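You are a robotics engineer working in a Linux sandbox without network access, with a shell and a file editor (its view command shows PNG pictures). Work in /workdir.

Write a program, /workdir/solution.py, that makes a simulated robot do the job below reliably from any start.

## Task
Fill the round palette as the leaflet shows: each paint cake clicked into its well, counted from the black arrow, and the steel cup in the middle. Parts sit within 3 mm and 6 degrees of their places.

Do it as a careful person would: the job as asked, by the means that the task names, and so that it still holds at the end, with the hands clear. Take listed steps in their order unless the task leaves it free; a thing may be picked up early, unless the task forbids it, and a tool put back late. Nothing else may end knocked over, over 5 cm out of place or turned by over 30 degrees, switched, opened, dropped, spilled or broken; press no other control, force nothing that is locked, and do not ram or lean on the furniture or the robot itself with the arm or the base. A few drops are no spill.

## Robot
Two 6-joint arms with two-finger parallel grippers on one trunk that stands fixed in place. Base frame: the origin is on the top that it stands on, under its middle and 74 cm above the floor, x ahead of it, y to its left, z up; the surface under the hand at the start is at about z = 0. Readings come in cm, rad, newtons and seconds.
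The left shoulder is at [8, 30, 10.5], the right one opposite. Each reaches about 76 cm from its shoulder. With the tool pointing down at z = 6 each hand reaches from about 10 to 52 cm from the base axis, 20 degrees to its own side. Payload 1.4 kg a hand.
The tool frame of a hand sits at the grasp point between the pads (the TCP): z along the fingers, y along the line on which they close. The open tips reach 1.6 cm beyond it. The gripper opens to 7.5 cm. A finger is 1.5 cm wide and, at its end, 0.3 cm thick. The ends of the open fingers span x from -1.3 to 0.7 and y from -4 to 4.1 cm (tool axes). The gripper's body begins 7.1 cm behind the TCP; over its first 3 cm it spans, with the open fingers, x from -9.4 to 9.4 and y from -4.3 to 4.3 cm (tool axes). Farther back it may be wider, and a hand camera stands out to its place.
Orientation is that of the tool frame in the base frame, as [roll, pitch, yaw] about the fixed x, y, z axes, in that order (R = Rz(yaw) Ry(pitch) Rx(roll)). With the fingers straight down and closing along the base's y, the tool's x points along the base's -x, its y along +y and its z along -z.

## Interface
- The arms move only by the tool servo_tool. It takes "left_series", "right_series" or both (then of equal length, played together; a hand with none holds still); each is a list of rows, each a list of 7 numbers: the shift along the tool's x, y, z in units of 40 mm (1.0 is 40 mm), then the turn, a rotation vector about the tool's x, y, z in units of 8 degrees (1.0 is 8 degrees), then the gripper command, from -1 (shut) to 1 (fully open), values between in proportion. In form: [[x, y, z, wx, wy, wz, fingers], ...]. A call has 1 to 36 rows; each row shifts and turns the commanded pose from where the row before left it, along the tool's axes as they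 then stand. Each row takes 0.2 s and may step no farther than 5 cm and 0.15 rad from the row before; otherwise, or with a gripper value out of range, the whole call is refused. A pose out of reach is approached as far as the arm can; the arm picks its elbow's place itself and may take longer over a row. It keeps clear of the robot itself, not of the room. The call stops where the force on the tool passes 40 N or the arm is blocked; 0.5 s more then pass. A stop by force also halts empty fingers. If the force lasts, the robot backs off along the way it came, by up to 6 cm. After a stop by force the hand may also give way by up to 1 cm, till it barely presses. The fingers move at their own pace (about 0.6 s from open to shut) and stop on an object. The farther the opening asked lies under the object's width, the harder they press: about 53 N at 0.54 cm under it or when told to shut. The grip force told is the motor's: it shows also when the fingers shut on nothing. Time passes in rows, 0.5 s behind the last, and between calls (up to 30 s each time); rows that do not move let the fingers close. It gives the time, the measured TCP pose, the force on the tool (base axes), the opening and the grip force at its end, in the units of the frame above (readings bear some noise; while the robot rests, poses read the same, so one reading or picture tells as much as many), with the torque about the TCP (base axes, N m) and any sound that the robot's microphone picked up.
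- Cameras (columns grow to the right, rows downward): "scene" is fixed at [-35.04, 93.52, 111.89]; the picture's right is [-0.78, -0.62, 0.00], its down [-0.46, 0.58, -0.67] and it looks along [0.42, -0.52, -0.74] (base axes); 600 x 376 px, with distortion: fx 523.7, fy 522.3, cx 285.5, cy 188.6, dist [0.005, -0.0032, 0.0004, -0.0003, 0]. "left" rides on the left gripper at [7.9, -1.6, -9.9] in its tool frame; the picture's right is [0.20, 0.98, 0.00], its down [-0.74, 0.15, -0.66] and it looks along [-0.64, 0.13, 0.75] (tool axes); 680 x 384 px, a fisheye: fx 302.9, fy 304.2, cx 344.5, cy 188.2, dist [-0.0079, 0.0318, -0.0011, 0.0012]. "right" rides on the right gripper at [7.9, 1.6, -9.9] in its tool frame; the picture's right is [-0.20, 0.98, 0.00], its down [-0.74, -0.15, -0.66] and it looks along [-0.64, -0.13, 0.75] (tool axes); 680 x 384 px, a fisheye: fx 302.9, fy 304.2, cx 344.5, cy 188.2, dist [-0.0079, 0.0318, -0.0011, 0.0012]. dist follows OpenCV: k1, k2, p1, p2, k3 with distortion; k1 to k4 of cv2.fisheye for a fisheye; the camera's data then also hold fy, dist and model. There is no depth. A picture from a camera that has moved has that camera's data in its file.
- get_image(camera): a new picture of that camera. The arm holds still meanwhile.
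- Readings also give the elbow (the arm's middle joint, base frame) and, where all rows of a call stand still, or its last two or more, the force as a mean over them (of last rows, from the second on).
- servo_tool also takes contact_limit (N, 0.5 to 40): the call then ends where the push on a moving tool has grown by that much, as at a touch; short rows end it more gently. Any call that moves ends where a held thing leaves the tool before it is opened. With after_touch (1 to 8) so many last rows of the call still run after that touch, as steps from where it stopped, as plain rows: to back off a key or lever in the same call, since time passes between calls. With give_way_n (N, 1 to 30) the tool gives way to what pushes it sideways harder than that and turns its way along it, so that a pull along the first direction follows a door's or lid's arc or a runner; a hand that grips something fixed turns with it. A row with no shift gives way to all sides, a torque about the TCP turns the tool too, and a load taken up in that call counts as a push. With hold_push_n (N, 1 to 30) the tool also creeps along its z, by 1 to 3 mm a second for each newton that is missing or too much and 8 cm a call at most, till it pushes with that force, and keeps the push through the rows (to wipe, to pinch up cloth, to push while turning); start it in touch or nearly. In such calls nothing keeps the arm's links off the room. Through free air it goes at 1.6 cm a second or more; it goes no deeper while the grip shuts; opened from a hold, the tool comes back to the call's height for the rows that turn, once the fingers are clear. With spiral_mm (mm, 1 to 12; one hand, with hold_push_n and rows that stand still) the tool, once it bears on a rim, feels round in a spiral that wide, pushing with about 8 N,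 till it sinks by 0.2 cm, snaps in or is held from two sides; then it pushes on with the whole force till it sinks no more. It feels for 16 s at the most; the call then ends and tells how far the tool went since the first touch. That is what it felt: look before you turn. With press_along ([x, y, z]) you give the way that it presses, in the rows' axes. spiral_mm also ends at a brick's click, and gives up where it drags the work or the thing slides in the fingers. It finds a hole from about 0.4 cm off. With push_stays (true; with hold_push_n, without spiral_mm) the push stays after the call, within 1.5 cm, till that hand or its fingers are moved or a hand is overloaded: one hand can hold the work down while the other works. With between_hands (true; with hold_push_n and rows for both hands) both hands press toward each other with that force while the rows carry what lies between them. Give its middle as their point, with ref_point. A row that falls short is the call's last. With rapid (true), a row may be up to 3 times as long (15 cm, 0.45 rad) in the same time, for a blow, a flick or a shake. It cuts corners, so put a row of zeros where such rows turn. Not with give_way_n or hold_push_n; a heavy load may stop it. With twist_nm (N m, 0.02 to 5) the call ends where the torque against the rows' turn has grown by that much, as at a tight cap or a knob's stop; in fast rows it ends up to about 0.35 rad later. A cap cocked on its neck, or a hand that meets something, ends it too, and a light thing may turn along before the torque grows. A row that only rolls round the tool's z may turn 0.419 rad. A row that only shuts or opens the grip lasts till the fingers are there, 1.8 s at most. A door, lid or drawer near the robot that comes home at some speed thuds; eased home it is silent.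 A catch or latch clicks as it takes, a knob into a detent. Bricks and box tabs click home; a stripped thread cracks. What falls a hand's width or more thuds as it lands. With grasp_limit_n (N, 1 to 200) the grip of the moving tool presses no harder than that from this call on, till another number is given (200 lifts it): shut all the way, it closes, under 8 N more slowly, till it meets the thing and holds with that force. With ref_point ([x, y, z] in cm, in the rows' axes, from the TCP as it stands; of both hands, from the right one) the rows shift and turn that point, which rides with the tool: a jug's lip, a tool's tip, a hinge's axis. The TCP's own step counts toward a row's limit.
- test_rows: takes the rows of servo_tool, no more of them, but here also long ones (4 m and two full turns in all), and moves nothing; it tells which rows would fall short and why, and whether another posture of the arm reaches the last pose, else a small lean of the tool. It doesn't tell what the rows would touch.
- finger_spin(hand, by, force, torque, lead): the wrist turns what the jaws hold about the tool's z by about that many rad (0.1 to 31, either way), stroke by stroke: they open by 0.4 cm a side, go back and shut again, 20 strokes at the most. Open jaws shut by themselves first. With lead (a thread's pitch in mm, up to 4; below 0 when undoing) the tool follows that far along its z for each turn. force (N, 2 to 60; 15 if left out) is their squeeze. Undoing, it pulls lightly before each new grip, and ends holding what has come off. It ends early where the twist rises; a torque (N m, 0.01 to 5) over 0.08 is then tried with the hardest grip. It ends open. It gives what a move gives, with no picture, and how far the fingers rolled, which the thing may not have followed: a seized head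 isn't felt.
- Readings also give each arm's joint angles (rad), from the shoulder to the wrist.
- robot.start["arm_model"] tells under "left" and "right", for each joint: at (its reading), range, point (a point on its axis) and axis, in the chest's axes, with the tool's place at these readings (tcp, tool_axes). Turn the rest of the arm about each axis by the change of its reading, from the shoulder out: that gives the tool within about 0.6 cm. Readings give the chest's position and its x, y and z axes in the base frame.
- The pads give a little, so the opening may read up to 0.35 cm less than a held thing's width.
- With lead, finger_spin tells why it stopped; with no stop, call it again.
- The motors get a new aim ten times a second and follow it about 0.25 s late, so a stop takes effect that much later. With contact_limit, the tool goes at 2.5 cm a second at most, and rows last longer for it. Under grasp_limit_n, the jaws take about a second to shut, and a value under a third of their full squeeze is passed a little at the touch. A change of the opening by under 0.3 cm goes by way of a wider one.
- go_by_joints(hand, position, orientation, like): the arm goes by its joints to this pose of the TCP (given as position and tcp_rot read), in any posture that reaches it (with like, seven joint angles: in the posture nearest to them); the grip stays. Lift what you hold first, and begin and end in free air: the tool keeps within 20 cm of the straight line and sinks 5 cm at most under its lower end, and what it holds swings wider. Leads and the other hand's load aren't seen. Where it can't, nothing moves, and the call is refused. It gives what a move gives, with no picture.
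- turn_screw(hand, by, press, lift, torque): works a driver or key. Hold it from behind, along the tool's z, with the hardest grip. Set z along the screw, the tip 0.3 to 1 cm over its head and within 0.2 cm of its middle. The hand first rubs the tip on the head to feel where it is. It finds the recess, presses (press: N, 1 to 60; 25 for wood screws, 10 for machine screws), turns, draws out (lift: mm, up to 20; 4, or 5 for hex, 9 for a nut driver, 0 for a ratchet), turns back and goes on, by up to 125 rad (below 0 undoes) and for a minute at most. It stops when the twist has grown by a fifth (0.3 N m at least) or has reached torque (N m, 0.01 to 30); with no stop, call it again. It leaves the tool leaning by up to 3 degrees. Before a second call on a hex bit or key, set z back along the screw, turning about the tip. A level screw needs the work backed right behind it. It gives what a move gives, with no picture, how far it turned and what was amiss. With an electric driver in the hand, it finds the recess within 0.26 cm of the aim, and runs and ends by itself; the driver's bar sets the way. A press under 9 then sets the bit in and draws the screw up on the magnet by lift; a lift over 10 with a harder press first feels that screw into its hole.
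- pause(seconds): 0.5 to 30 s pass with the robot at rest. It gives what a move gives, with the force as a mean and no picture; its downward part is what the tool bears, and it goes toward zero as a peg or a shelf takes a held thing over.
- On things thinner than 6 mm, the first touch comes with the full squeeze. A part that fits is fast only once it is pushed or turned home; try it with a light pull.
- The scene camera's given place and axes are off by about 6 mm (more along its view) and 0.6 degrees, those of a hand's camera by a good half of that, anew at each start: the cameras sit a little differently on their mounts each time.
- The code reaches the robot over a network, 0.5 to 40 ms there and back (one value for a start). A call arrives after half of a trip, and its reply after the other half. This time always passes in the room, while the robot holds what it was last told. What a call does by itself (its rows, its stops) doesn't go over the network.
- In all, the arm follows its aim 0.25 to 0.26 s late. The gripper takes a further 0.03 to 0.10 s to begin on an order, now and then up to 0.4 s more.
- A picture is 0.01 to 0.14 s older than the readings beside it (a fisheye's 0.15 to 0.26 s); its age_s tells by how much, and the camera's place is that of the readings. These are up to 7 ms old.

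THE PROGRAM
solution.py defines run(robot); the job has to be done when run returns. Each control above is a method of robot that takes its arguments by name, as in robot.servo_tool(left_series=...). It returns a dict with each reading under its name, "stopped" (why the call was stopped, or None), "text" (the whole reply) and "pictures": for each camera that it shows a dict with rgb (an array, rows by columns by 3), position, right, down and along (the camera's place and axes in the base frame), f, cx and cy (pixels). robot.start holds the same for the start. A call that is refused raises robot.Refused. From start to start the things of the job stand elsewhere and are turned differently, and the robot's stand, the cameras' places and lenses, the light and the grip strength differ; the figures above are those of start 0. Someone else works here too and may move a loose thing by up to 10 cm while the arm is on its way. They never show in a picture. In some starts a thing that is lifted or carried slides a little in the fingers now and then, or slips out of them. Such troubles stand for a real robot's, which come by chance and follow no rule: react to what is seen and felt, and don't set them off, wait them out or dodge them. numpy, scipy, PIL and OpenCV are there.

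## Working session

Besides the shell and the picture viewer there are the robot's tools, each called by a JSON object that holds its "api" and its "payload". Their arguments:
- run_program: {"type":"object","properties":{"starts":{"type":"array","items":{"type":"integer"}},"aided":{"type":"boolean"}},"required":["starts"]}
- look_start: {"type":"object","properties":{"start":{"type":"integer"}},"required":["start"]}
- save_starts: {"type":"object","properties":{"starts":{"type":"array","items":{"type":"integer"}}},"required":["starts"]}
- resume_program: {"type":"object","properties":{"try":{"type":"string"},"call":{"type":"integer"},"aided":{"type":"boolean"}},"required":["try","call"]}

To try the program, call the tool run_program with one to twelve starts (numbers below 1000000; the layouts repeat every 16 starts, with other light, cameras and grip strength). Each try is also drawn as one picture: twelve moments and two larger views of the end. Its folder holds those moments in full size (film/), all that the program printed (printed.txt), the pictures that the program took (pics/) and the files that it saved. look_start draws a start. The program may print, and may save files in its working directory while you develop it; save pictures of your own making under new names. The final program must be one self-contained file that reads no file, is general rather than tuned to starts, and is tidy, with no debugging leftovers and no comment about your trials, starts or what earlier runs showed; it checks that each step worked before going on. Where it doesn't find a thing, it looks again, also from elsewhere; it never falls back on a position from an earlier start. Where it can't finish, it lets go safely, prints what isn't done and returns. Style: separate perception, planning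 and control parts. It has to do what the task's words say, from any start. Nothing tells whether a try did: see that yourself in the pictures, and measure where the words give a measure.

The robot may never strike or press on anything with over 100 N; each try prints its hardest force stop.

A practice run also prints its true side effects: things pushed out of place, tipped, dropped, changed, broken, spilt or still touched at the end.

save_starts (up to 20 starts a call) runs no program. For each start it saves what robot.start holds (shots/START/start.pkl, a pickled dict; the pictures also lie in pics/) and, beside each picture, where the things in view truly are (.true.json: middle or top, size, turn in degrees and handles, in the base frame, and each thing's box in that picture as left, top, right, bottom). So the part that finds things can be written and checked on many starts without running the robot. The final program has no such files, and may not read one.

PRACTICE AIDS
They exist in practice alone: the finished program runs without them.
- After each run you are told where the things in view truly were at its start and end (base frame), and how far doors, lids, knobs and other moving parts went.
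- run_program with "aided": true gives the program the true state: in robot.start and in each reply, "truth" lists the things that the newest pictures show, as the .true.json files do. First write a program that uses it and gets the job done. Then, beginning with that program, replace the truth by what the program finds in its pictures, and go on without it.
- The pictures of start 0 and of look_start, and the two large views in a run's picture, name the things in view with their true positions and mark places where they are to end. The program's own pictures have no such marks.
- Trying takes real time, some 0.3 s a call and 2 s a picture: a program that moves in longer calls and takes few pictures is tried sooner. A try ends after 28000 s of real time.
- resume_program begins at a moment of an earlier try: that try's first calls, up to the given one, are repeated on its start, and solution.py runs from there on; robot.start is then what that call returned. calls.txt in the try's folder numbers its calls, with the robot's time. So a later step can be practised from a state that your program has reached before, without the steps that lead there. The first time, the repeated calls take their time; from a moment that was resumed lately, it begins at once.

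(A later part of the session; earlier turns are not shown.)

```bash
cd /workdir && cat src/g_plan.py
```

```text
# ======================================================================
# Planning
# ======================================================================

LEANS = (0.15, 0.3, 0.0, 0.45, -0.15, 0.6, -0.3, 0.75, -0.45, -0.6)
TURNS = np.linspace(-1.4, 1.4, 15)  # of the hand, away from the arm's own direction
LIFTS = ((6.5, 0), (6.5, 2.5), (5, 2.5), (3.5, 1.5))  # from the work: up, and toward the middle of the arm's reach
MIDDLE_REACH = 24.0
RELAY_COST = 2.2
RELEASE_TILTS = (0, 0.3, 0.55, np.pi / 2, 1.75, 1.95)
STEEPEST_LEAN_AT_SEAT = 0.52  # beyond it the hand's camera sees the wells too flatly

# Poses as swing (toward the other arm), reach, height and lean.
PARKED = (-1.1, 15, 12, -0.15)
SWEEPS = (((0.6, 22, 17, 0.1), (1.3, 13.5, 12, -0.13), (0.6, 15, 12, -0.15), (0, 26, 19, 0.2), (-0.3, 15, 12, -0.15), PARKED),
          ((-1.6, 16, 14, 0), (-0.7, 28, 15, 0.1), (-0.1, 13, 9, -0.4), (0.35, 28, 15, 0.1), (0.95, 17, 18, 0.3), (1.7, 13, 10, -0.1)))
ROUND_VIEWS = ((6, 13, 0.12, 0), (2, 10, 0.3, 1.1), (-2, 11, -0.1, 0), (2, 10, 0.3, -1.1))  # short of the place, height, lean, turn


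def arm_pose(side, swing, reach, height, lean, turn=0.0):
    angle = MIRROR[side] * swing
    return make_pose(ARM_BASE[side] + reach * heading(angle) + height * UP, tool_axes(angle + turn, lean))


def overlook(side, point, short, height, lean, turn):
    """A pose, so far short of a point, from which that hand's camera has the point and its surroundings in view."""
    reach = np.clip(flat_distance(point, ARM_BASE[side]) - short, 16, 39 - short)
    return arm_pose(side, MIRROR[side] * bearing(side, point), reach, height, lean, turn)


def opening_for(name):
    return min(2 * radius_of(name) + 2.2, FULL_OPENING)


def release_opening(name):
    return 2 * radius_of(name) + 1.3


def upright_in_tool(point, depth, lean):
    """The pose, in a leaning tool's frame, of an upright part whose underside lies that far below a point of the tool."""
    axes = tool_axes(0, lean).T
    return make_pose(point - depth * axes[:, 2], axes)


def grip_for(name, lean):
    """How a part is held: so high up that the fingertips stay above the rim of its well."""
    tip = np.array([0.1 + 0.4 * np.sin(lean), 0, 1.6])
    return upright_in_tool(tip, (1.8 if name == CUP else 0.92) + 0.5 * abs(np.sin(lean)), lean)


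def touch_for(name, lean):
    """How a part is pressed: with the lowest corner of the shut fingers on the middle of its top."""
    return upright_in_tool(np.array([np.clip(0.1 + 4 * lean, -0.45, 0.6), 0, 1.6]), height_of(name), lean)


def lean_of(grip):
    """The lean at which the tool holds a part upright."""
    return float(np.arctan2(-grip[0, 2], -grip[2, 2]))


def glide(side, poses, step):
    """Small steps through the poses, swinging about the arm's base. The first pose is left out."""
    def swing(angle):
        return make_pose(ARM_BASE[side], rot_z(angle))

    path = []
    for start, end in zip(poses, poses[1:]):
        first, last = bearing(side, start[:3, 3]), bearing(side, end[:3, 3])
        start, end = invert(swing(first)) @ start, invert(swing(last)) @ end
        change = difference(end, start)
        way = np.hypot(np.linalg.norm(change[:3]), (last - first) * max(start[0, 3], end[0, 3]))
        count = int(max(way / step, np.linalg.norm(change[3:] + (last - first) * UP) / 0.125)) + 1
        path += [swing(first + share * (last - first)) @ displaced(start, share * change) for share in np.arange(1, count + 1) / count]
    return path


@dataclass
class Stand:
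    """A pose at which a hand does its work, and the pose above it from which it looks, comes and leaves."""
    side: str
    pose: np.ndarray
    hover: np.ndarray
    grip: np.ndarray  # the part's pose in the tool's frame
    cost: float

    def is_like(self, other):
        return self.side == other.side and pose_distance(self.pose, other.pose) < 3.5


class Planner:
    """Plans for one part, on the table as it is known now. The arm that is not at work is taken to be parked."""

    def __init__(self, scene, name=None):
        self.scene, self.name = scene, name
        places = {other: scene.place(other) for other in PARTS if other != name}
        self.things = np.array([[*scene.palette[:2, 3], PLATE_TOP, PLATE_RADIUS]]  # upright cylinders: x, y, top, radius
                               + [[*place + height_of(other) * UP, radius_of(other)] for other, place in places.items() if place is not None])
        self.other_arm = {side: np.vstack(arm_spheres(other, arm_pose(other, *PARKED), FULL_OPENING))
                          for side, other in itertools.permutations(MIRROR)}

    def tightness(self, side, pose, opening, room, grip=None):
        """How near a pose comes to each limit: 0 leaves all the room that is wished for, 1 leaves none."""
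        links, hand = arm_spheres(side, pose, opening)
        if grip is not None:
            hand = np.vstack([hand, moved_spheres(pose @ grip, np.c_[radius_of(self.name) * around(6), np.zeros(6)])])
        beside = np.maximum(cdist(hand[:, :2], self.things[:, :2]) - self.things[:, 3], 0)
        above = np.maximum(hand[:, 2:3] - self.things[:, 2], 0)
        margins = [joint_margin(joints_for(side, self.scene.calibration.reading_for(side, pose))) / 0.15,
                   (gaps(hand, np.vstack([links[:12], MAST])).min() + 0.2) / 2.5,
                   gaps(np.vstack([hand, links[12:]]), self.other_arm[side]).min() / 4,
                   min((np.hypot(beside, above) - hand[:, 3:]).min(), (hand[:, 2] - hand[:, 3]).min() + 0.5) / room,
                   (self.scene.leaflet_gap(hand[:, :3], hand[:, 3]) - 0.7) / 2.5]
        return np.maximum(1 - np.array(margins), 0)

    def stand(self, side, pose, grip, opening):
        """The stand for a pose of the tool, or None if the arm cannot get there and away again."""
        if joint_margin(joints_for(side, pose)) < -0.05:
            return None
        tight = self.tightness(side, pose, opening, 0.8)
        line_of_sight = transform(pose, np.linspace(self.scene.calibration.mounts[side][:3, 3], grip[:3, 3], 12))
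        if tight.max() >= 1 or self.scene.leaflet_gap(line_of_sight) < 0.3:
            return None
        inward = np.sign(MIDDLE_REACH - flat_distance(pose[:3, 3], ARM_BASE[side])) * heading(bearing(side, pose[:3, 3]))
        for rank, (up, back) in enumerate(LIFTS):
            hover = shifted(pose, up * UP + back * inward)
            if self.tightness(side, hover, opening, 0.8).max() < max(tight.max(), 0.75):
                return Stand(side, pose, hover, grip, 2.5 * (tight ** 2).sum() + 0.15 * rank ** 2)
        return None

    def stands(self, side, place, grip, opening, tilt=0.0):
        """The stands that bring a part, gripped like this, to a place, upright or with that much tilt left; the best first."""
        found, half = [], height_of(self.name) / 2
        lean = lean_of(grip) - np.sign(lean_of(grip)) * tilt
        middle = place + (radius_of(self.name) * abs(np.sin(tilt)) + half * abs(np.cos(tilt))) * UP
        for turn in TURNS:
            axes = tool_axes(bearing(side, place) + turn, lean)
            stand = self.stand(side, make_pose(middle - axes @ transform(grip, half * UP), axes), grip, opening)
            if stand:
                stand.cost += 0.7 * turn ** 2 + 2 * (lean - LEANS[0]) ** 2
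                found.append(stand)
        return sorted(found, key=lambda stand: stand.cost)

    def seat_stands(self, side, grip):
        if lean_of(grip) > STEEPEST_LEAN_AT_SEAT:
            return []
        return self.stands(side, self.scene.seat(self.name), grip, release_opening(self.name))

    def seat_costs(self):
        """For each hand and lean of the grip, the cost of its best stand at the seat."""
        return {(side, lean): min((stand.cost for stand in self.seat_stands(side, grip_for(self.name, lean))), default=np.inf)
                for side, lean in itertools.product(MIRROR, LEANS)}

    def insert_stands(self, side, grip):
        """The stands at the seat, as far as they are better than taking another grip."""
        limit = min(self.seat_costs.values()) + RELAY_COST + 0.5
        return [stand for stand in self.seat_stands(side, grip) if stand.cost < limit]

    def relay_spots(self):
        """Bare spots of the table; first those where both arms can get at a part with ease."""
        spots = self.scene.bare_spots
        free = (cdist(spots[:, :2], self.things[:, :2]) - self.things[:, 3]).min(1) - radius_of(self.name)
        reaches = np.array([flat_distance(spots, base) for base in ARM_BASE.values()])
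        awkward = np.maximum([5 - free, (reaches.max(0) - 40) / 2, 16 - reaches.min(0), 16 - flat_distance(spots, MAST[0]),
                              spots[:, 0] - 36, 3 * (9 - spots[:, 0])], 0).sum(0)
        return spots[free > 2.5][awkward[free > 2.5].argsort()]

    def relay_stands(self, side, grip):
        """Stands that set the part down, spot by spot: upright, or tilted so that it tips upright, or else onto its side."""
        for tilt, spot in itertools.product(RELEASE_TILTS, self.relay_spots()[:200:5]):
            lean = lean_of(grip) - np.sign(lean_of(grip)) * tilt
            if -0.62 < lean < 0.85:
                yield from [stand for stand in self.stands(side, spot, grip, opening_for(self.name), tilt) if stand.cost < 2 + 2 * abs(lean)][:3]

    def righting_stands(self, part):
        """The stands for picking up a part that has tumbled; best those from which it can be turned farthest toward upright."""
        found, axis, middle = [], part[:3, 2], transform(part, height_of(self.name) / 2 * UP)
        pinch = np.array([0, 0, 1.6 - 0.35 * radius_of(self.name)])
        for side, lean, turn in itertools.product(MIRROR, LEANS, TURNS):
            axes = tool_axes(bearing(side, middle) + turn, lean)
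            askew = axes[:, 1] @ axis
            axes = turn_onto(axes[:, 1], axes[:, 1] - askew * axis) @ axes
            pose = make_pose(middle - axes @ pinch, axes)
            stand = abs(askew) < 0.3 and self.stand(side, pose, invert(pose) @ part, opening_for(self.name))
            if stand:
                stand.cost += 0.3 * turn ** 2 + 3 * askew ** 2 + lean ** 2 + 4 * max(abs(lean_of(stand.grip) - 0.1) - 0.7, 0)
                found.append(stand)
        return sorted(found, key=lambda stand: stand.cost)

    def pick_stands(self, part):
        """The stands for picking the part up, the best first. Those that need a relay on the way cost more."""
        if not is_upright(part):
            return self.righting_stands(part)
        found, by_relay = [], min(self.seat_costs.values()) + RELAY_COST
        for (side, lean), seat_cost in self.seat_costs.items() if by_relay < np.inf else ():
            for stand in self.stands(side, part[:3, 3], grip_for(self.name, lean), opening_for(self.name)):
                stand.cost += min(seat_cost, by_relay)
                found.append(stand)
        return sorted(found, key=lambda stand: stand.cost)

    def press_stands(self):
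        found = [stand for side, lean in itertools.product(MIRROR, LEANS)
                 for stand in self.seat_stands(side, touch_for(self.name, lean))]
        return sorted(found, key=lambda stand: stand.cost)

    def route(self, side, start, goal, opening, grip=None):
        """The roomiest of a few ways between two poses in free air, or None if all of them meet something."""
        swings = [MIRROR[side] * bearing(side, pose[:3, 3]) for pose in (start, goal)]
        raised = [arm_pose(side, swing, MIDDLE_REACH - 3, 12, 0.05) for swing in swings]
        drawn_in = [arm_pose(side, swing, 16, 13, 0.25) for swing in swings]
        limit = max(1, self.tightness(side, start, opening, 2, grip).max() + 0.1)
        found = []
        for between in ([], raised[:1], raised[1:], raised, drawn_in):
            path = glide(side, [start, *between, goal], 3.5)
            tight = np.array([self.tightness(side, pose, opening, 2, grip) for pose in path])
            if tight.max() < limit:
                found.append(((tight ** 3).sum() + 0.05 * len(path), path))
        return min(found, key=lambda way: way[0])[1] if found else None
```

```bash
cd /workdir && cat src/h_ctrl.py
```

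```text
# ======================================================================
# Control
# ======================================================================

MOST_ROWS = 36
ARM_STIFFNESS = 50.0  # N/cm, at most
ROUNDS = 2
STEPS_PER_PART = 18
SURVEYS_PER_PART = 3
TRIES_PER_GRIP = 3
TRIES_PER_STAND = 3


class Setback(Exception):
    """A step did not work; it may be tried again."""


class Arms:
    """Moves the hands by their true poses, and keeps what the robot last told."""

    def __init__(self, robot):
        self.robot, self.reply = robot, robot.start
        self.asked_openings = dict.fromkeys(MIRROR, FULL_OPENING)
        self.sounds = []
        self.first_shots = {camera: self.shot(camera, picture) for camera, picture in robot.start["pictures"].items()}
        self.calibration = calibration_from(self.first_shots)

    def reading(self, side):
        return make_pose(self.reply[f"{side}_position"], Rotation.from_euler("xyz", self.reply[f"{side}_tcp_rot"]).as_matrix())

    def tool(self, side):
        return self.calibration.true_tool(side, self.reading(side))

    def opening(self, side):
        return self.reply[f"{side}_grip_width"]

    def shot(self, camera, picture):
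        return Shot(camera, picture, {side: self.reading(side) for side in MIRROR}, {side: self.opening(side) for side in MIRROR})

    def shoot(self, camera):
        reply = self.robot.get_image(camera=camera)
        self.listen(reply)
        return self.shot(camera, reply["pictures"][camera])

    def listen(self, reply):
        for line in reply["text"].splitlines():
            if line.startswith("heard"):
                self.sounds += re.findall(r"snap|pop", line)

    def rows(self, side, path, count):
        """Rows that lead along a path of true poses and then stand still, so many in all."""
        poses = [self.reading(side)] + [self.calibration.reading_for(side, pose) for pose in path]
        rows = np.zeros((count, 7))
        for row, start, end in zip(rows, poses, poses[1:]):
            step = invert(start) @ end
            row[:6] = np.r_[step[:3, 3] / 4, np.degrees(to_rotvec(step[:3, :3])) / 8]
        rows[:, 6] = 2 * self.asked_openings[side] / FULL_OPENING - 1
        return rows.tolist()

    def can_follow(self, side, path):
        path = path[::-1][::len(path) // MOST_ROWS + 1][::-1]
        return "every row is in reach" in self.robot.test_rows(**{f"{side}_series": self.rows(side, path, len(path))})["text"]

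    def follow(self, paths, rest=2, **options):
        """Move one hand or both along their paths, then rest for some rows so that a picture is up to date."""
        count = max(map(len, paths.values())) + rest
        series = {f"{side}_series": self.rows(side, path, count) for side, path in paths.items()}
        for first in range(0, count, MOST_ROWS):
            try:
                self.reply = self.robot.servo_tool(**{key: rows[first:first + MOST_ROWS] for key, rows in series.items()}, **options)
            except self.robot.Refused as refusal:
                raise Setback(f"a move was refused ({refusal})") from refusal
            self.listen(self.reply)
            if self.reply["stopped"]:
                raise Setback(f"a move was stopped ({self.reply['stopped']})")

    def move(self, side, poses, step, rest=2, **options):
        self.follow({side: glide(side, [self.tool(side), *poses], step)}, rest, **options)

    def settle(self, side, goal, point, tolerance, rest=1):
        """Make up for the soft joints, till a point of the tool is where it would be at the goal."""
        for _ in range(4):
            if self.reply[f"{side}_ft_force"][2] > 15:
                raise Setback("the hand bears on something")
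            miss = transform(goal, point) - transform(self.tool(side), point)
            if np.linalg.norm(miss / tolerance) < 1:
                break
            self.move(side, [shifted(self.tool(side), 0.8 * miss)], 1.0, rest)

    def set_opening(self, side, opening, rise=0.0):
        self.asked_openings[side] = opening
        self.move(side, [shifted(self.tool(side), rise * UP)], 0.2, rest=3)

    def push_down(self, side, force, seconds):
        """Push straight down for a while, then ease off most of the force."""
        down = -UP @ self.tool(side)[:3, :3]
        self.follow({side: []}, rest=round(seconds / 0.2), hold_push_n=force, press_along=down.tolist())
        self.move(side, [shifted(self.tool(side), force / ARM_STIFFNESS * UP)], 1.0)


class Job:
    def __init__(self, robot):
        self.arms = Arms(robot)
        self.scene = Scene(self.arms.calibration)
        self.load = None
        self.way_out = None  # the stand at which a hand is down among the things
        self.tried_stands = []  # for the part that is being worked on
        self.clicked = set()
        self.surveys = 0

    # Getting about

    def route(self, side, goal, name):
        grip = self.load.pose if self.load and self.load.side == side else None
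        opening = self.arms.opening(side) if grip is not None else self.arms.asked_openings[side]
        return Planner(self.scene, name).route(side, self.arms.tool(side), goal, opening, grip)

    def travel(self, side, goal):
        if pose_distance(goal, self.arms.tool(side)) > 2.5:
            path = self.route(side, goal, self.load and self.load.name)
            if path is None:
                raise Setback("there is no free way for the arm")
            self.arms.follow({side: path})

    def park_all_but(self, side):
        for other in MIRROR:
            if other != side:
                self.travel(other, arm_pose(other, *PARKED))

    def go_above(self, name, stands, opening):
        """Go to the hover of the first stand that the robot can take and has not tried too often. Gives that stand, or None."""
        fresh = (stand for stand in stands if sum(map(stand.is_like, self.tried_stands)) < TRIES_PER_STAND)
        for stand in itertools.islice(fresh, 25):
            self.park_all_but(stand.side)
            self.arms.asked_openings[stand.side] = opening
            path = self.route(stand.side, stand.hover, name)
            if path and self.arms.can_follow(stand.side, path + [stand.pose]):
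                self.tried_stands.append(stand)
                self.arms.follow({stand.side: path})
                return stand
        return None

    def go_down(self, stand, goal, height):
        """Go from a stand's hover to that height above a goal near its pose."""
        self.way_out = stand
        self.arms.move(stand.side, [shifted(goal, 2.5 * UP), shifted(goal, height * UP)], 1.0)

    def go_up(self):
        stand, self.way_out = self.way_out, None
        if stand:
            tool = self.arms.tool(stand.side)
            self.arms.move(stand.side, [shifted(tool, np.clip(stand.hover[2, 3] - tool[2, 3], 0, 2.5) * UP), stand.hover], 1.2)

    # Looking

    def inspect_palette(self, side, turn):
        self.park_all_but(side)
        self.travel(side, overlook(side, self.scene.palette[:3, 3], 6, 13 - 6 * abs(turn), 0.12, turn))
        shot = self.arms.shoot(side)
        return shot, self.scene.see_palette(shot, self.load)

    def survey(self):
        """Look over the whole table with all cameras, from other places each time."""
        shots = [self.arms.shoot("scene")] if self.surveys else list(self.arms.first_shots.values())
        if self.surveys:
            self.park_all_but(None)
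        sweep = SWEEPS[self.surveys % len(SWEEPS)]
        self.surveys += 1
        self.arms.asked_openings = dict.fromkeys(MIRROR, FULL_OPENING)
        for pose in sweep:
            self.arms.follow({side: glide(side, [self.arms.tool(side), arm_pose(side, *pose)], 3.5) for side in MIRROR})
            shots += [self.arms.shoot(side) for side in MIRROR]
        shots.append(self.arms.shoot("scene"))
        for shot in shots:
            self.scene.see_palette(shot)
        if not self.scene.palette_found:
            raise Setback("the palette was not seen")
        shots += [self.inspect_palette(side, turn)[0] for side in MIRROR for turn in (0, 0.5 * MIRROR[side])]
        self.scene.take_stock(shots)

    def look_around(self, name):
        """Look from several sides for a part that has fallen, and follow it if it lies farther off. Gives its pose."""
        for _ in range(3):
            place, shots = self.scene.place(name), []
            side = min(MIRROR, key=lambda side: abs(flat_distance(place, ARM_BASE[side]) - MIDDLE_REACH))
            self.park_all_but(side)
            self.arms.asked_openings[side] = FULL_OPENING
            for view in ROUND_VIEWS:
                with contextlib.suppress(Setback):
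                    self.travel(side, overlook(side, place, *view))
                    shots.append(self.arms.shoot(side))
                    self.scene.see_palette(shots[-1])
            self.scene.forget(name, place, np.inf)
            pose = self.scene.see_fallen(shots, name, place[:2] + [[-20], [20]])
            if pose is None:
                raise Setback("it does not show near where it fell")
            if flat_distance(pose[:3, 3], place) < 6:
                break
        return pose

    def look_at_seat(self, side, name):
        """The pose of a part's seat as the hand's camera shows it now, or None if the hand had to look from elsewhere."""
        shot = self.arms.shoot(side)
        if self.load:
            self.check_load()
            if not self.scene.see_load(shot, self.load):
                raise Setback("it does not show properly between the fingers")
        palette = self.scene.see_palette(shot, self.load)
        if palette is not None and self.scene.arrow_found:
            return palette @ make_pose(seat_of(name))
        self.go_up()
        self.scene.see_palette(self.arms.shoot("scene"))
        for turn in (0, 0.5, -0.5):
            self.inspect_palette(side, turn)
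            if self.scene.arrow_found:
                break
        return None

    # Handling

    def holds(self, side, name):
        return -0.5 < self.arms.opening(side) - 2 * radius_of(name) < 0.2

    def check_load(self):
        if not self.holds(self.load.side, self.load.name):
            raise Setback("it is not between the fingers")

    def approach(self, name):
        """Go above a loose part, and plan anew if it lies off its place. Gives the stand, aimed at the part, and the part's pose."""
        fallen = name in self.scene.fallen
        for tolerance in (1.5, 1.5) if fallen else (0.6, 1.5, 1.5):
            expected = self.look_around(name) if fallen else make_pose(self.scene.place(name))
            stand = self.go_above(name, Planner(self.scene, name).pick_stands(expected), opening_for(name))
            if stand is None:
                self.scene.forget(name, expected[:3, 3], 4)
                raise Setback("no hand can bring it to its well")
            shot = self.arms.shoot(stand.side)
            part = self.scene.see_closely(shot, name, expected, 1.0) if fallen else self.scene.see_from_above(shot, name, expected[:3, 3])
            if part is None:
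                self.scene.forget(name, expected[:3, 3], 5)
                raise Setback("it is not where it was seen")
            stand.pose = carried_along(stand.pose, expected, part)
            if flat_distance(part[:3, 3], expected[:3, 3]) < tolerance and angle_between(part[:3, 2], expected[:3, 2]) < 0.25:
                return stand, part
        raise Setback("it does not stay in its place")

    def pick(self, name):
        stand, part = self.approach(name)
        side = stand.side
        if self.scene.is_at_seat(name, part) and (name in self.clicked or self.shows_seated(side, name)):
            self.scene.seated.add(name)
            return
        self.clicked.discard(name)
        self.go_down(stand, stand.pose, 0.7)
        closer = self.scene.see_closely(self.arms.shoot(side), name, part)
        if closer is None:
            raise Setback("it does not show under the hand as expected")
        goal = carried_along(stand.pose, part, closer)
        self.arms.move(side, [goal], 0.4, rest=1)
        self.arms.settle(side, goal, stand.grip[:3, 3], [0.2, 0.2, 0.12])
        held = invert(self.arms.tool(side)) @ closer
        self.load = Load(name, side, upright_in_tool(held[:3, 3] * [1, 0, 1], 0, lean_of(held)), TRIES_PER_GRIP * is_upright(part))
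        self.arms.set_opening(side, 0)
        self.check_load()
        self.go_up()

    def line_up(self, name, stand, height):
        """From a stand's hover, bring the load or the shut fingers that high above their place. Tells whether they are there."""
        side = stand.side

        def aim(seat):
            grip, axes = self.load.pose if self.load else stand.grip, self.arms.tool(side)[:3, :3]
            axes = turn_onto(axes @ grip[:3, 2], seat[:3, 2]) @ axes
            return make_pose(seat[:3, 3] - axes @ grip[:3, 3], axes), grip[:3, 3]

        seat = self.look_at_seat(side, name)
        if seat is None or flat_distance(seat[:3, 3], (stand.pose @ stand.grip)[:3, 3]) > 1.5:
            return False
        self.go_down(stand, aim(seat)[0], height + 0.2)
        for _ in range(3):
            seat = self.look_at_seat(side, name)
            if seat is None:
                return False
            goal, point = aim(seat)
            miss = flat_distance(transform(self.arms.tool(side), point), seat[:3, 3])
            if miss > 1.2:
                raise Setback("its well is not under the hand")
            goal = shifted(goal, height * UP)
            self.arms.move(side, [goal], 0.5, rest=1)
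            self.arms.settle(side, goal, point, [0.07, 0.07, 0.3], rest=2)
            if miss < 0.35:
                return True
        raise Setback("the hand did not come to rest above the well")

    def push_home(self, side, name, force):
        """Push down on a part and listen for its click."""
        self.arms.sounds.clear()
        self.arms.push_down(side, force, 2.0)
        self.note_click(name)

    def note_click(self, name):
        if self.arms.sounds:
            self.clicked = self.clicked | {name} if self.arms.sounds[-1] == "snap" else self.clicked - {name}

    def let_go(self):
        load, self.load = self.load, None
        self.scene.put(load.name, self.arms.tool(load.side) @ load.pose)
        self.arms.set_opening(load.side, release_opening(load.name), rise=0.3)
        self.go_up()

    def insert(self):
        """Put the load into its well, or down for another grip if this one does not reach the well."""
        name, side = self.load.name, self.load.side
        self.load.tries_left -= 1
        stand = self.go_above(name, Planner(self.scene, name).insert_stands(side, self.load.pose), 0)
        if stand is None:
            self.set_down()
        elif self.line_up(name, stand, ring_of(name)[2] - PLATE_TOP + 0.3):
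            self.push_home(side, name, 4 if name == CUP else 12)
            if name not in self.clicked:
                seat = self.look_at_seat(side, name)
                if seat is None or (invert(seat) @ self.arms.tool(side) @ self.load.pose)[2, 3] > 0.4:
                    raise Setback("it did not enter its well")
            self.scene.seated.add(name)
            self.let_go()
            self.note_click(name)
            self.check_seated(side, name)

    def shows_seated(self, side, name):
        """Whether the hand's camera shows a part in its well; None if it does not show the palette."""
        shot = self.arms.shoot(side)
        palette = self.scene.see_palette(shot)
        return None if palette is None else bool(self.scene.see_seated(shot, name, palette))

    def check_seated(self, side, name):
        if self.shows_seated(side, name) is False:
            self.unseat(name)
            raise Setback("it does not lie in its well")

    def unseat(self, name):
        self.scene.seated.discard(name)
        self.scene.remember(name, self.scene.seat(name))

    def press(self, name):
        """Click a cake that lies loose in its well, with the tips of the shut fingers."""
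        stand = self.go_above(name, Planner(self.scene, name).press_stands(), 0)
        if stand is None:
            raise Setback("no hand can press it")
        if self.line_up(name, stand, 0.6):
            for force in (12, 24):
                if name not in self.clicked:
                    self.push_home(stand.side, name, force)
            self.go_up()
            self.arms.set_opening(stand.side, opening_for(name))
            self.check_seated(stand.side, name)
            if name not in self.clicked:
                raise Setback("it did not click")

    def set_down(self):
        name, side = self.load.name, self.load.side
        stand = self.go_above(name, Planner(self.scene, name).relay_stands(side, self.load.pose), 0)
        if stand is None:
            raise Setback("there is no free spot to set it down")
        self.go_down(stand, stand.pose, 1.0)
        self.arms.push_down(side, 3, 2.0)
        self.let_go()

    def recover(self):
        """After a setback: give up a load that is gone, and get the hand into free air."""
        if self.load and not self.holds(self.load.side, self.load.name):
            load, self.load = self.load, None
            self.scene.remember(load.name, (self.arms.tool(load.side) @ load.pose)[:3, 3] * [1, 1, 0])
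            self.scene.fallen[load.name] = UP
            self.arms.set_opening(load.side, release_opening(load.name))
        self.go_up()

    # The whole job

    def is_done(self, name):
        return name in self.scene.seated and (name == CUP or name in self.clicked)

    def fit(self, name):
        """Work on one part, step by step, till it is in its place or there is no point in going on."""
        last_survey, self.tried_stands = self.surveys + SURVEYS_PER_PART, []
        for _ in range(STEPS_PER_PART):
            try:
                self.recover()
                if self.is_done(name):
                    break
                if self.load and self.load.tries_left > 0:
                    self.insert()
                elif self.load:
                    self.set_down()
                elif name in self.scene.seated:
                    self.press(name)
                elif self.scene.place(name) is not None:
                    self.pick(name)
                elif self.surveys < last_survey:
                    if self.surveys == last_survey - 1:
                        self.scene.fallen.setdefault(name, UP)
                    self.survey()
            except Setback as setback:
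                print(f"{name}: {setback}")
        self.free_hands()

    def free_hands(self):
        for _ in range(3):
            with contextlib.suppress(Setback):
                self.recover()
                if self.load:
                    self.set_down()

    def check_all(self):
        """Look at the palette from several places, till each part that should be there has shown in its well."""
        unseen, looked = set(self.scene.seated), False
        for turn, side in itertools.product((0, 0.6, -0.6), MIRROR):
            if unseen:
                shot, palette = self.inspect_palette(side, turn)
                if palette is not None:
                    unseen, looked = {name for name in unseen if not self.scene.see_seated(shot, name, palette)}, True
        for name in unseen if looked else ():
            print(f"{name}: it does not show in its well")
            self.unseat(name)

    def run(self):
        for _ in range(ROUNDS):
            for name in PARTS:
                self.fit(name)
            with contextlib.suppress(Setback):
                self.check_all()
            if all(map(self.is_done, PARTS)):
                break
        with contextlib.suppress(Setback):
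            self.park_all_but(None)
        missing = [name for name in PARTS if not self.is_done(name)]
        print(f"Not done: {', '.join(missing)}." if missing else "The palette is filled.")


def run(robot):
    Job(robot).run()
```

```bash
cd /workdir && cat src/f_scene.py
```

```text
# ======================================================================
# Perception: what is known of the table
# ======================================================================

TABLE = np.array([[-10.0, -76.0], [70.0, 76.0]])  # the stretch that the arms can reach


@dataclass
class Shot:
    """A picture, with each hand's pose and opening as they were read."""
    camera: str
    picture: dict
    readings: dict
    openings: dict


@dataclass
class Load:
    """A part in a hand."""
    name: str
    side: str
    pose: np.ndarray  # in the tool's frame
    tries_left: int  # to put it into its well, before it has to be set down for a new grip


def calibration_from(shots):
    """The calibration to begin with, from one shot of each camera."""
    mounts = {}
    for side in MIRROR:
        shot = shots[side]
        given = invert(shot.readings[side]) @ given_camera_pose(shot.picture)
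        fit = find_camera_mount(shot.picture, given, shot.openings[side])
        mounts[side] = fit.pose if fit.support > 0.3 else given
    return Calibration(given_camera_pose(shots["scene"].picture), mounts)


class Scene:
    def __init__(self, calibration):
        self.calibration = calibration
        self.palette_found = self.arrow_found = False
        self.leaflet = None
        self.sightings = {name: [] for name in PARTS}
        self.seated = set()  # the parts that were seen to lie in their wells
        self.fallen = {}  # the parts that may lie any way up, with the axis that each had last
        self.bare_spots = np.zeros((0, 3))

    @property
    def palette(self):
        return self.calibration.palette()

    def seat(self, name):
        return transform(self.palette, seat_of(name))

    def place(self, name):
        """Where a part most likely is, or None if it has not been seen."""
        if name in self.seated:
            return self.seat(name)
        if not self.sightings[name]:
            return None
        places = np.array([sighting.place for sighting in self.sightings[name]])
        scores, distances = np.array([(sighting.score, sighting.distance) for sighting in self.sightings[name]]).T
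        votes = (cdist(places, places) < 4) * scores ** 4
        return np.average(places, 0, votes[votes.sum(1).argmax()] / distances ** 2)

    def forget(self, name, place, radius):
        self.sightings[name] = [s for s in self.sightings[name] if flat_distance(s.place, place) > radius]

    def remember(self, name, place):
        self.sightings[name] = [Sighting(1.0, place, 1.0)]

    def put(self, name, pose):
        """Note that a part was let go in this pose."""
        self.remember(name, place_of(name, pose))
        if name in self.fallen or not is_upright(pose):
            self.fallen[name] = pose[:3, 2]

    def leaflet_gap(self, points, radii=0.0):
        return np.inf if self.leaflet is None else (leaflet_gaps(self.leaflet, points) - radii).min()

    def on_palette(self, place):
        return flat_distance(place, self.palette[:3, 3]) < PLATE_RADIUS

    def is_at_seat(self, name, pose):
        return flat_distance(pose[:3, 3], self.seat(name)) < 1

    def view(self, shot, load=None):
        """The shot's view by the present calibration, with the gripper and its load hidden."""
        view = View(shot.picture, self.calibration.camera(shot.camera, shot.readings.get(shot.camera)))
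        if shot.camera in MIRROR:
            solids = gripper_solids(shot.openings[shot.camera])
            solids += [cylinder(load.pose, radius_of(load.name), height_of(load.name))] if load else []
            view.hide(view.silhouette([transform(self.tool(shot, shot.camera), solid) for solid in solids], 2))
        return view

    def tool(self, shot, side):
        return self.calibration.true_tool(side, shot.readings[side])

    def in_sight(self, shot, eye, point):
        """Whether neither the robot nor the leaflet stands between a camera and a point."""
        robot = [MAST]
        for side in MIRROR:
            links, hand = arm_spheres(side, self.tool(shot, side), shot.openings[side])
            robot += [links] if side == shot.camera else [links, hand]
        ray = spheres_between([*point, -0.5], [*eye, 0.5], 80)
        return gaps(ray, np.vstack(robot)).min() > 0 and self.leaflet_gap(ray[:, :3]) > 0.3

    def see_palette(self, shot, load=None):
        """Learn from the palette in a shot. Gives its pose as this very picture shows it, or None."""
        view, reading = self.view(shot, load), shot.readings.get(shot.camera)
        stretch = self.palette[:2, 3] + [[-15], [15]] if self.palette_found else TABLE
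        fit, arrow_shows = find_palette(view, self.palette, stretch, self.seated)
        if fit.matched < 30 + fit.seen * (0.24 if shot.camera == "scene" else 0.36):
            return None
        relative = invert(view.pose) @ fit.pose
        if not (self.palette_found and self.calibration.update(shot.camera, reading, relative)):
            self.calibration.relocate_palette(fit.pose)
            self.calibration.update(shot.camera, reading, relative)
            self.palette_found, self.arrow_found = True, False
        self.arrow_found |= arrow_shows
        return self.calibration.camera(shot.camera, reading) @ relative

    def see_parts(self, shot, view, stretch, cell):
        """Sightings of the loose parts, without those that something else accounts for."""
        found = find_parts(view, [name for name in PARTS if name not in self.seated], *stretch, BOARD_FLOOR / 2, cell)
        taken = [(self.seat(name), radius_of(name) + 1) for name in self.seated]
        dark = [(transform(self.palette, ARROW.mean(0)), 2.5)] + [(s.place, 4) for s in found.get(CUP, []) if s.score > 0.65]
        return {name: [s for s in sightings
                       if all(flat_distance(s.place, place) > radius for place, radius in taken + dark * (name == "black"))
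                       and self.leaflet_gap([s.place]) > radius_of(name) - 1
                       and self.in_sight(shot, view.eye, s.place + height_of(name) * UP)]
                for name, sightings in found.items()}

    def take_stock(self, shots):
        """Find the leaflet, the loose parts and the bare spots of the table afresh."""
        views = [self.view(shot) for shot in shots]
        near_views = [view for view in views if view.fisheye]
        place, score = find_leaflet(near_views, np.array([50.0, 0, 0]), np.array([14, 42, 0.32]))
        self.leaflet = place if score > 30 else self.leaflet
        self.sightings = {name: [] for name in PARTS}
        for shot, view in zip(shots, views):
            for name, sightings in self.see_parts(shot, view, TABLE, 0.35).items():
                self.sightings[name] += [s for s in sightings if s.score > 0.3]
        for name in set(self.fallen) - self.seated:
            self.see_fallen([shot for shot in shots if shot.camera in MIRROR], name, TABLE)
        grid = table_grid(*TABLE, 0, 1.0)
        bare = np.any([is_table(view.colours(grid)) for view in near_views], 0)
        self.bare_spots = grid[::2, ::2][cv2.distanceTransform(np.uint8(bare), cv2.DIST_L2, 5)[::2, ::2] > 4.5]

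    def see_leaflet(self, view):
        """Follow the leaflet if a view shows clearly that it has been moved."""
        if self.leaflet is not None:
            place, score = find_leaflet([view], self.leaflet, np.array([10, 9, 0.16]))
            if score > max(leaflet_scores([view], [self.leaflet])[0], 0) + 25:
                self.leaflet = place

    def see_from_above(self, shot, name, place):
        """Look for a part from above its place, and note its neighbours. Gives its pose or None."""
        view = self.view(shot)
        self.see_leaflet(view)
        found = self.see_parts(shot, view, place[:2] + [[-14], [14]], 0.25)
        for other, sightings in found.items():
            if sightings and sightings[0].score > 0.75 and not self.on_palette(sightings[0].place):
                self.sightings[other] = sightings[:1]
        for guess in [sighting.place for sighting in found[name] if sighting.score > 0.3] + [place]:
            fit = fit_part(view, name, make_pose(guess), SIGHTED, 0.6)
            if shows_part(view, name, fit):
                self.remember(name, fit.pose[:3, 3])
                return fit.pose
        return None

    def has_room_for(self, name, place):
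        """Whether a place is clear of the leaflet and of other parts, but for the white cake: any upturned cake looks like that."""
        others = [self.place(other) for other in set(PARTS) - {"white", *self.fallen}]
        return (self.leaflet_gap([place + height_of(name) / 2 * UP]) > radius_of(name) - 0.8
                and all(other is None or flat_distance(place, other) > 1.5 for other in others))

    def outline_matches(self, shots, name, stretch):
        """The poses within a stretch of the table at which a part's outline fits, the best first: score, pose and views."""
        views = [self.view(shot) for shot in shots]
        cells = table_grid(*stretch, BOARD_FLOOR / 2, 1.3 * radius_of(name)).reshape(-1, 3)
        cells[self.on_palette(cells), 2] += PLATE_TOP
        matches = []
        for cell, shares in zip(cells, np.transpose([body_shares(view, name, cells) for view in views])):
            if np.nansum(shares) > 0.03 * np.isfinite(shares).sum():
                near = [view for view, shot, share in zip(views, shots, shares)
                        if np.isfinite(share) and self.in_sight(shot, view.eye, cell + height_of(name) * UP)]
                near = sorted(near, key=lambda view: np.linalg.norm(view.eye - cell))[:5]
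                if len(near) > 1:
                    score, place, axis = match_outline(near, name, cell)
                    matches.append((score - 0.2 / len(near) ** 0.5, place, axis, near))
        while matches:
            score, place, axis, near = max(matches, key=lambda match: match[0])
            matches = [match for match in matches if flat_distance(match[1], place) > radius_of(name)]
            if self.has_room_for(name, place):
                yield score, pose_at(name, place, axis), near

    def see_fallen(self, shots, name, stretch):
        """Look in several shots together for a part that may lie any way up. Gives its pose or None."""
        rated = [(score * (resemblance(views, name, pose) + 0.08 * pose[:3, 2] @ self.fallen[name]), pose)
                 for score, match, views in itertools.islice(self.outline_matches(shots, name, stretch), 12)
                 for pose in (match, turned_over(name, match))]
        score, pose = max(rated, key=lambda rating: rating[0], default=(0, None))
        if score < 0.2:
            return None
        self.remember(name, place_of(name, pose))
        return pose

    def see_closely(self, shot, name, pose, reach=0.6):
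        """The pose of a part that lies about where it is expected, or None."""
        view = self.view(shot)
        fit = fit_part(view, name, pose, STANDING if is_upright(pose) else TUMBLED, reach)
        if name == CUP and name in self.fallen and mouth_evidence(view, fit.pose) < -0.15:
            self.fallen[name] = -pose[:3, 2]
            return None
        return fit.pose if shows_part(view, name, fit) else None

    def see_load(self, shot, load):
        """Correct where the load sits between the fingers. Tells whether it was seen."""
        view = self.view(shot)
        view.pose = self.calibration.mounts[load.side]
        for slide in np.arange(0, 0.55 * height_of(load.name), 0.6):
            fit = fit_part(view, load.name, load.pose @ make_pose(-slide * UP), [0.05, 0.03, 0.1 + slide, 0.005, 0.005, 0.005], 0.5)
            if shows_part(view, load.name, fit):
                load.pose = fit.pose
                return True
        return False

    def see_seated(self, shot, name, palette):
        """Whether a part lies in its well."""
        seat = palette @ make_pose(seat_of(name))
        pose = self.see_closely(shot, name, seat)
        return pose is not None and np.linalg.norm(np.cross(pose[:3, 3] - seat[:3, 3], unit(self.view(shot).eye - seat[:3, 3]))) < 0.25
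```

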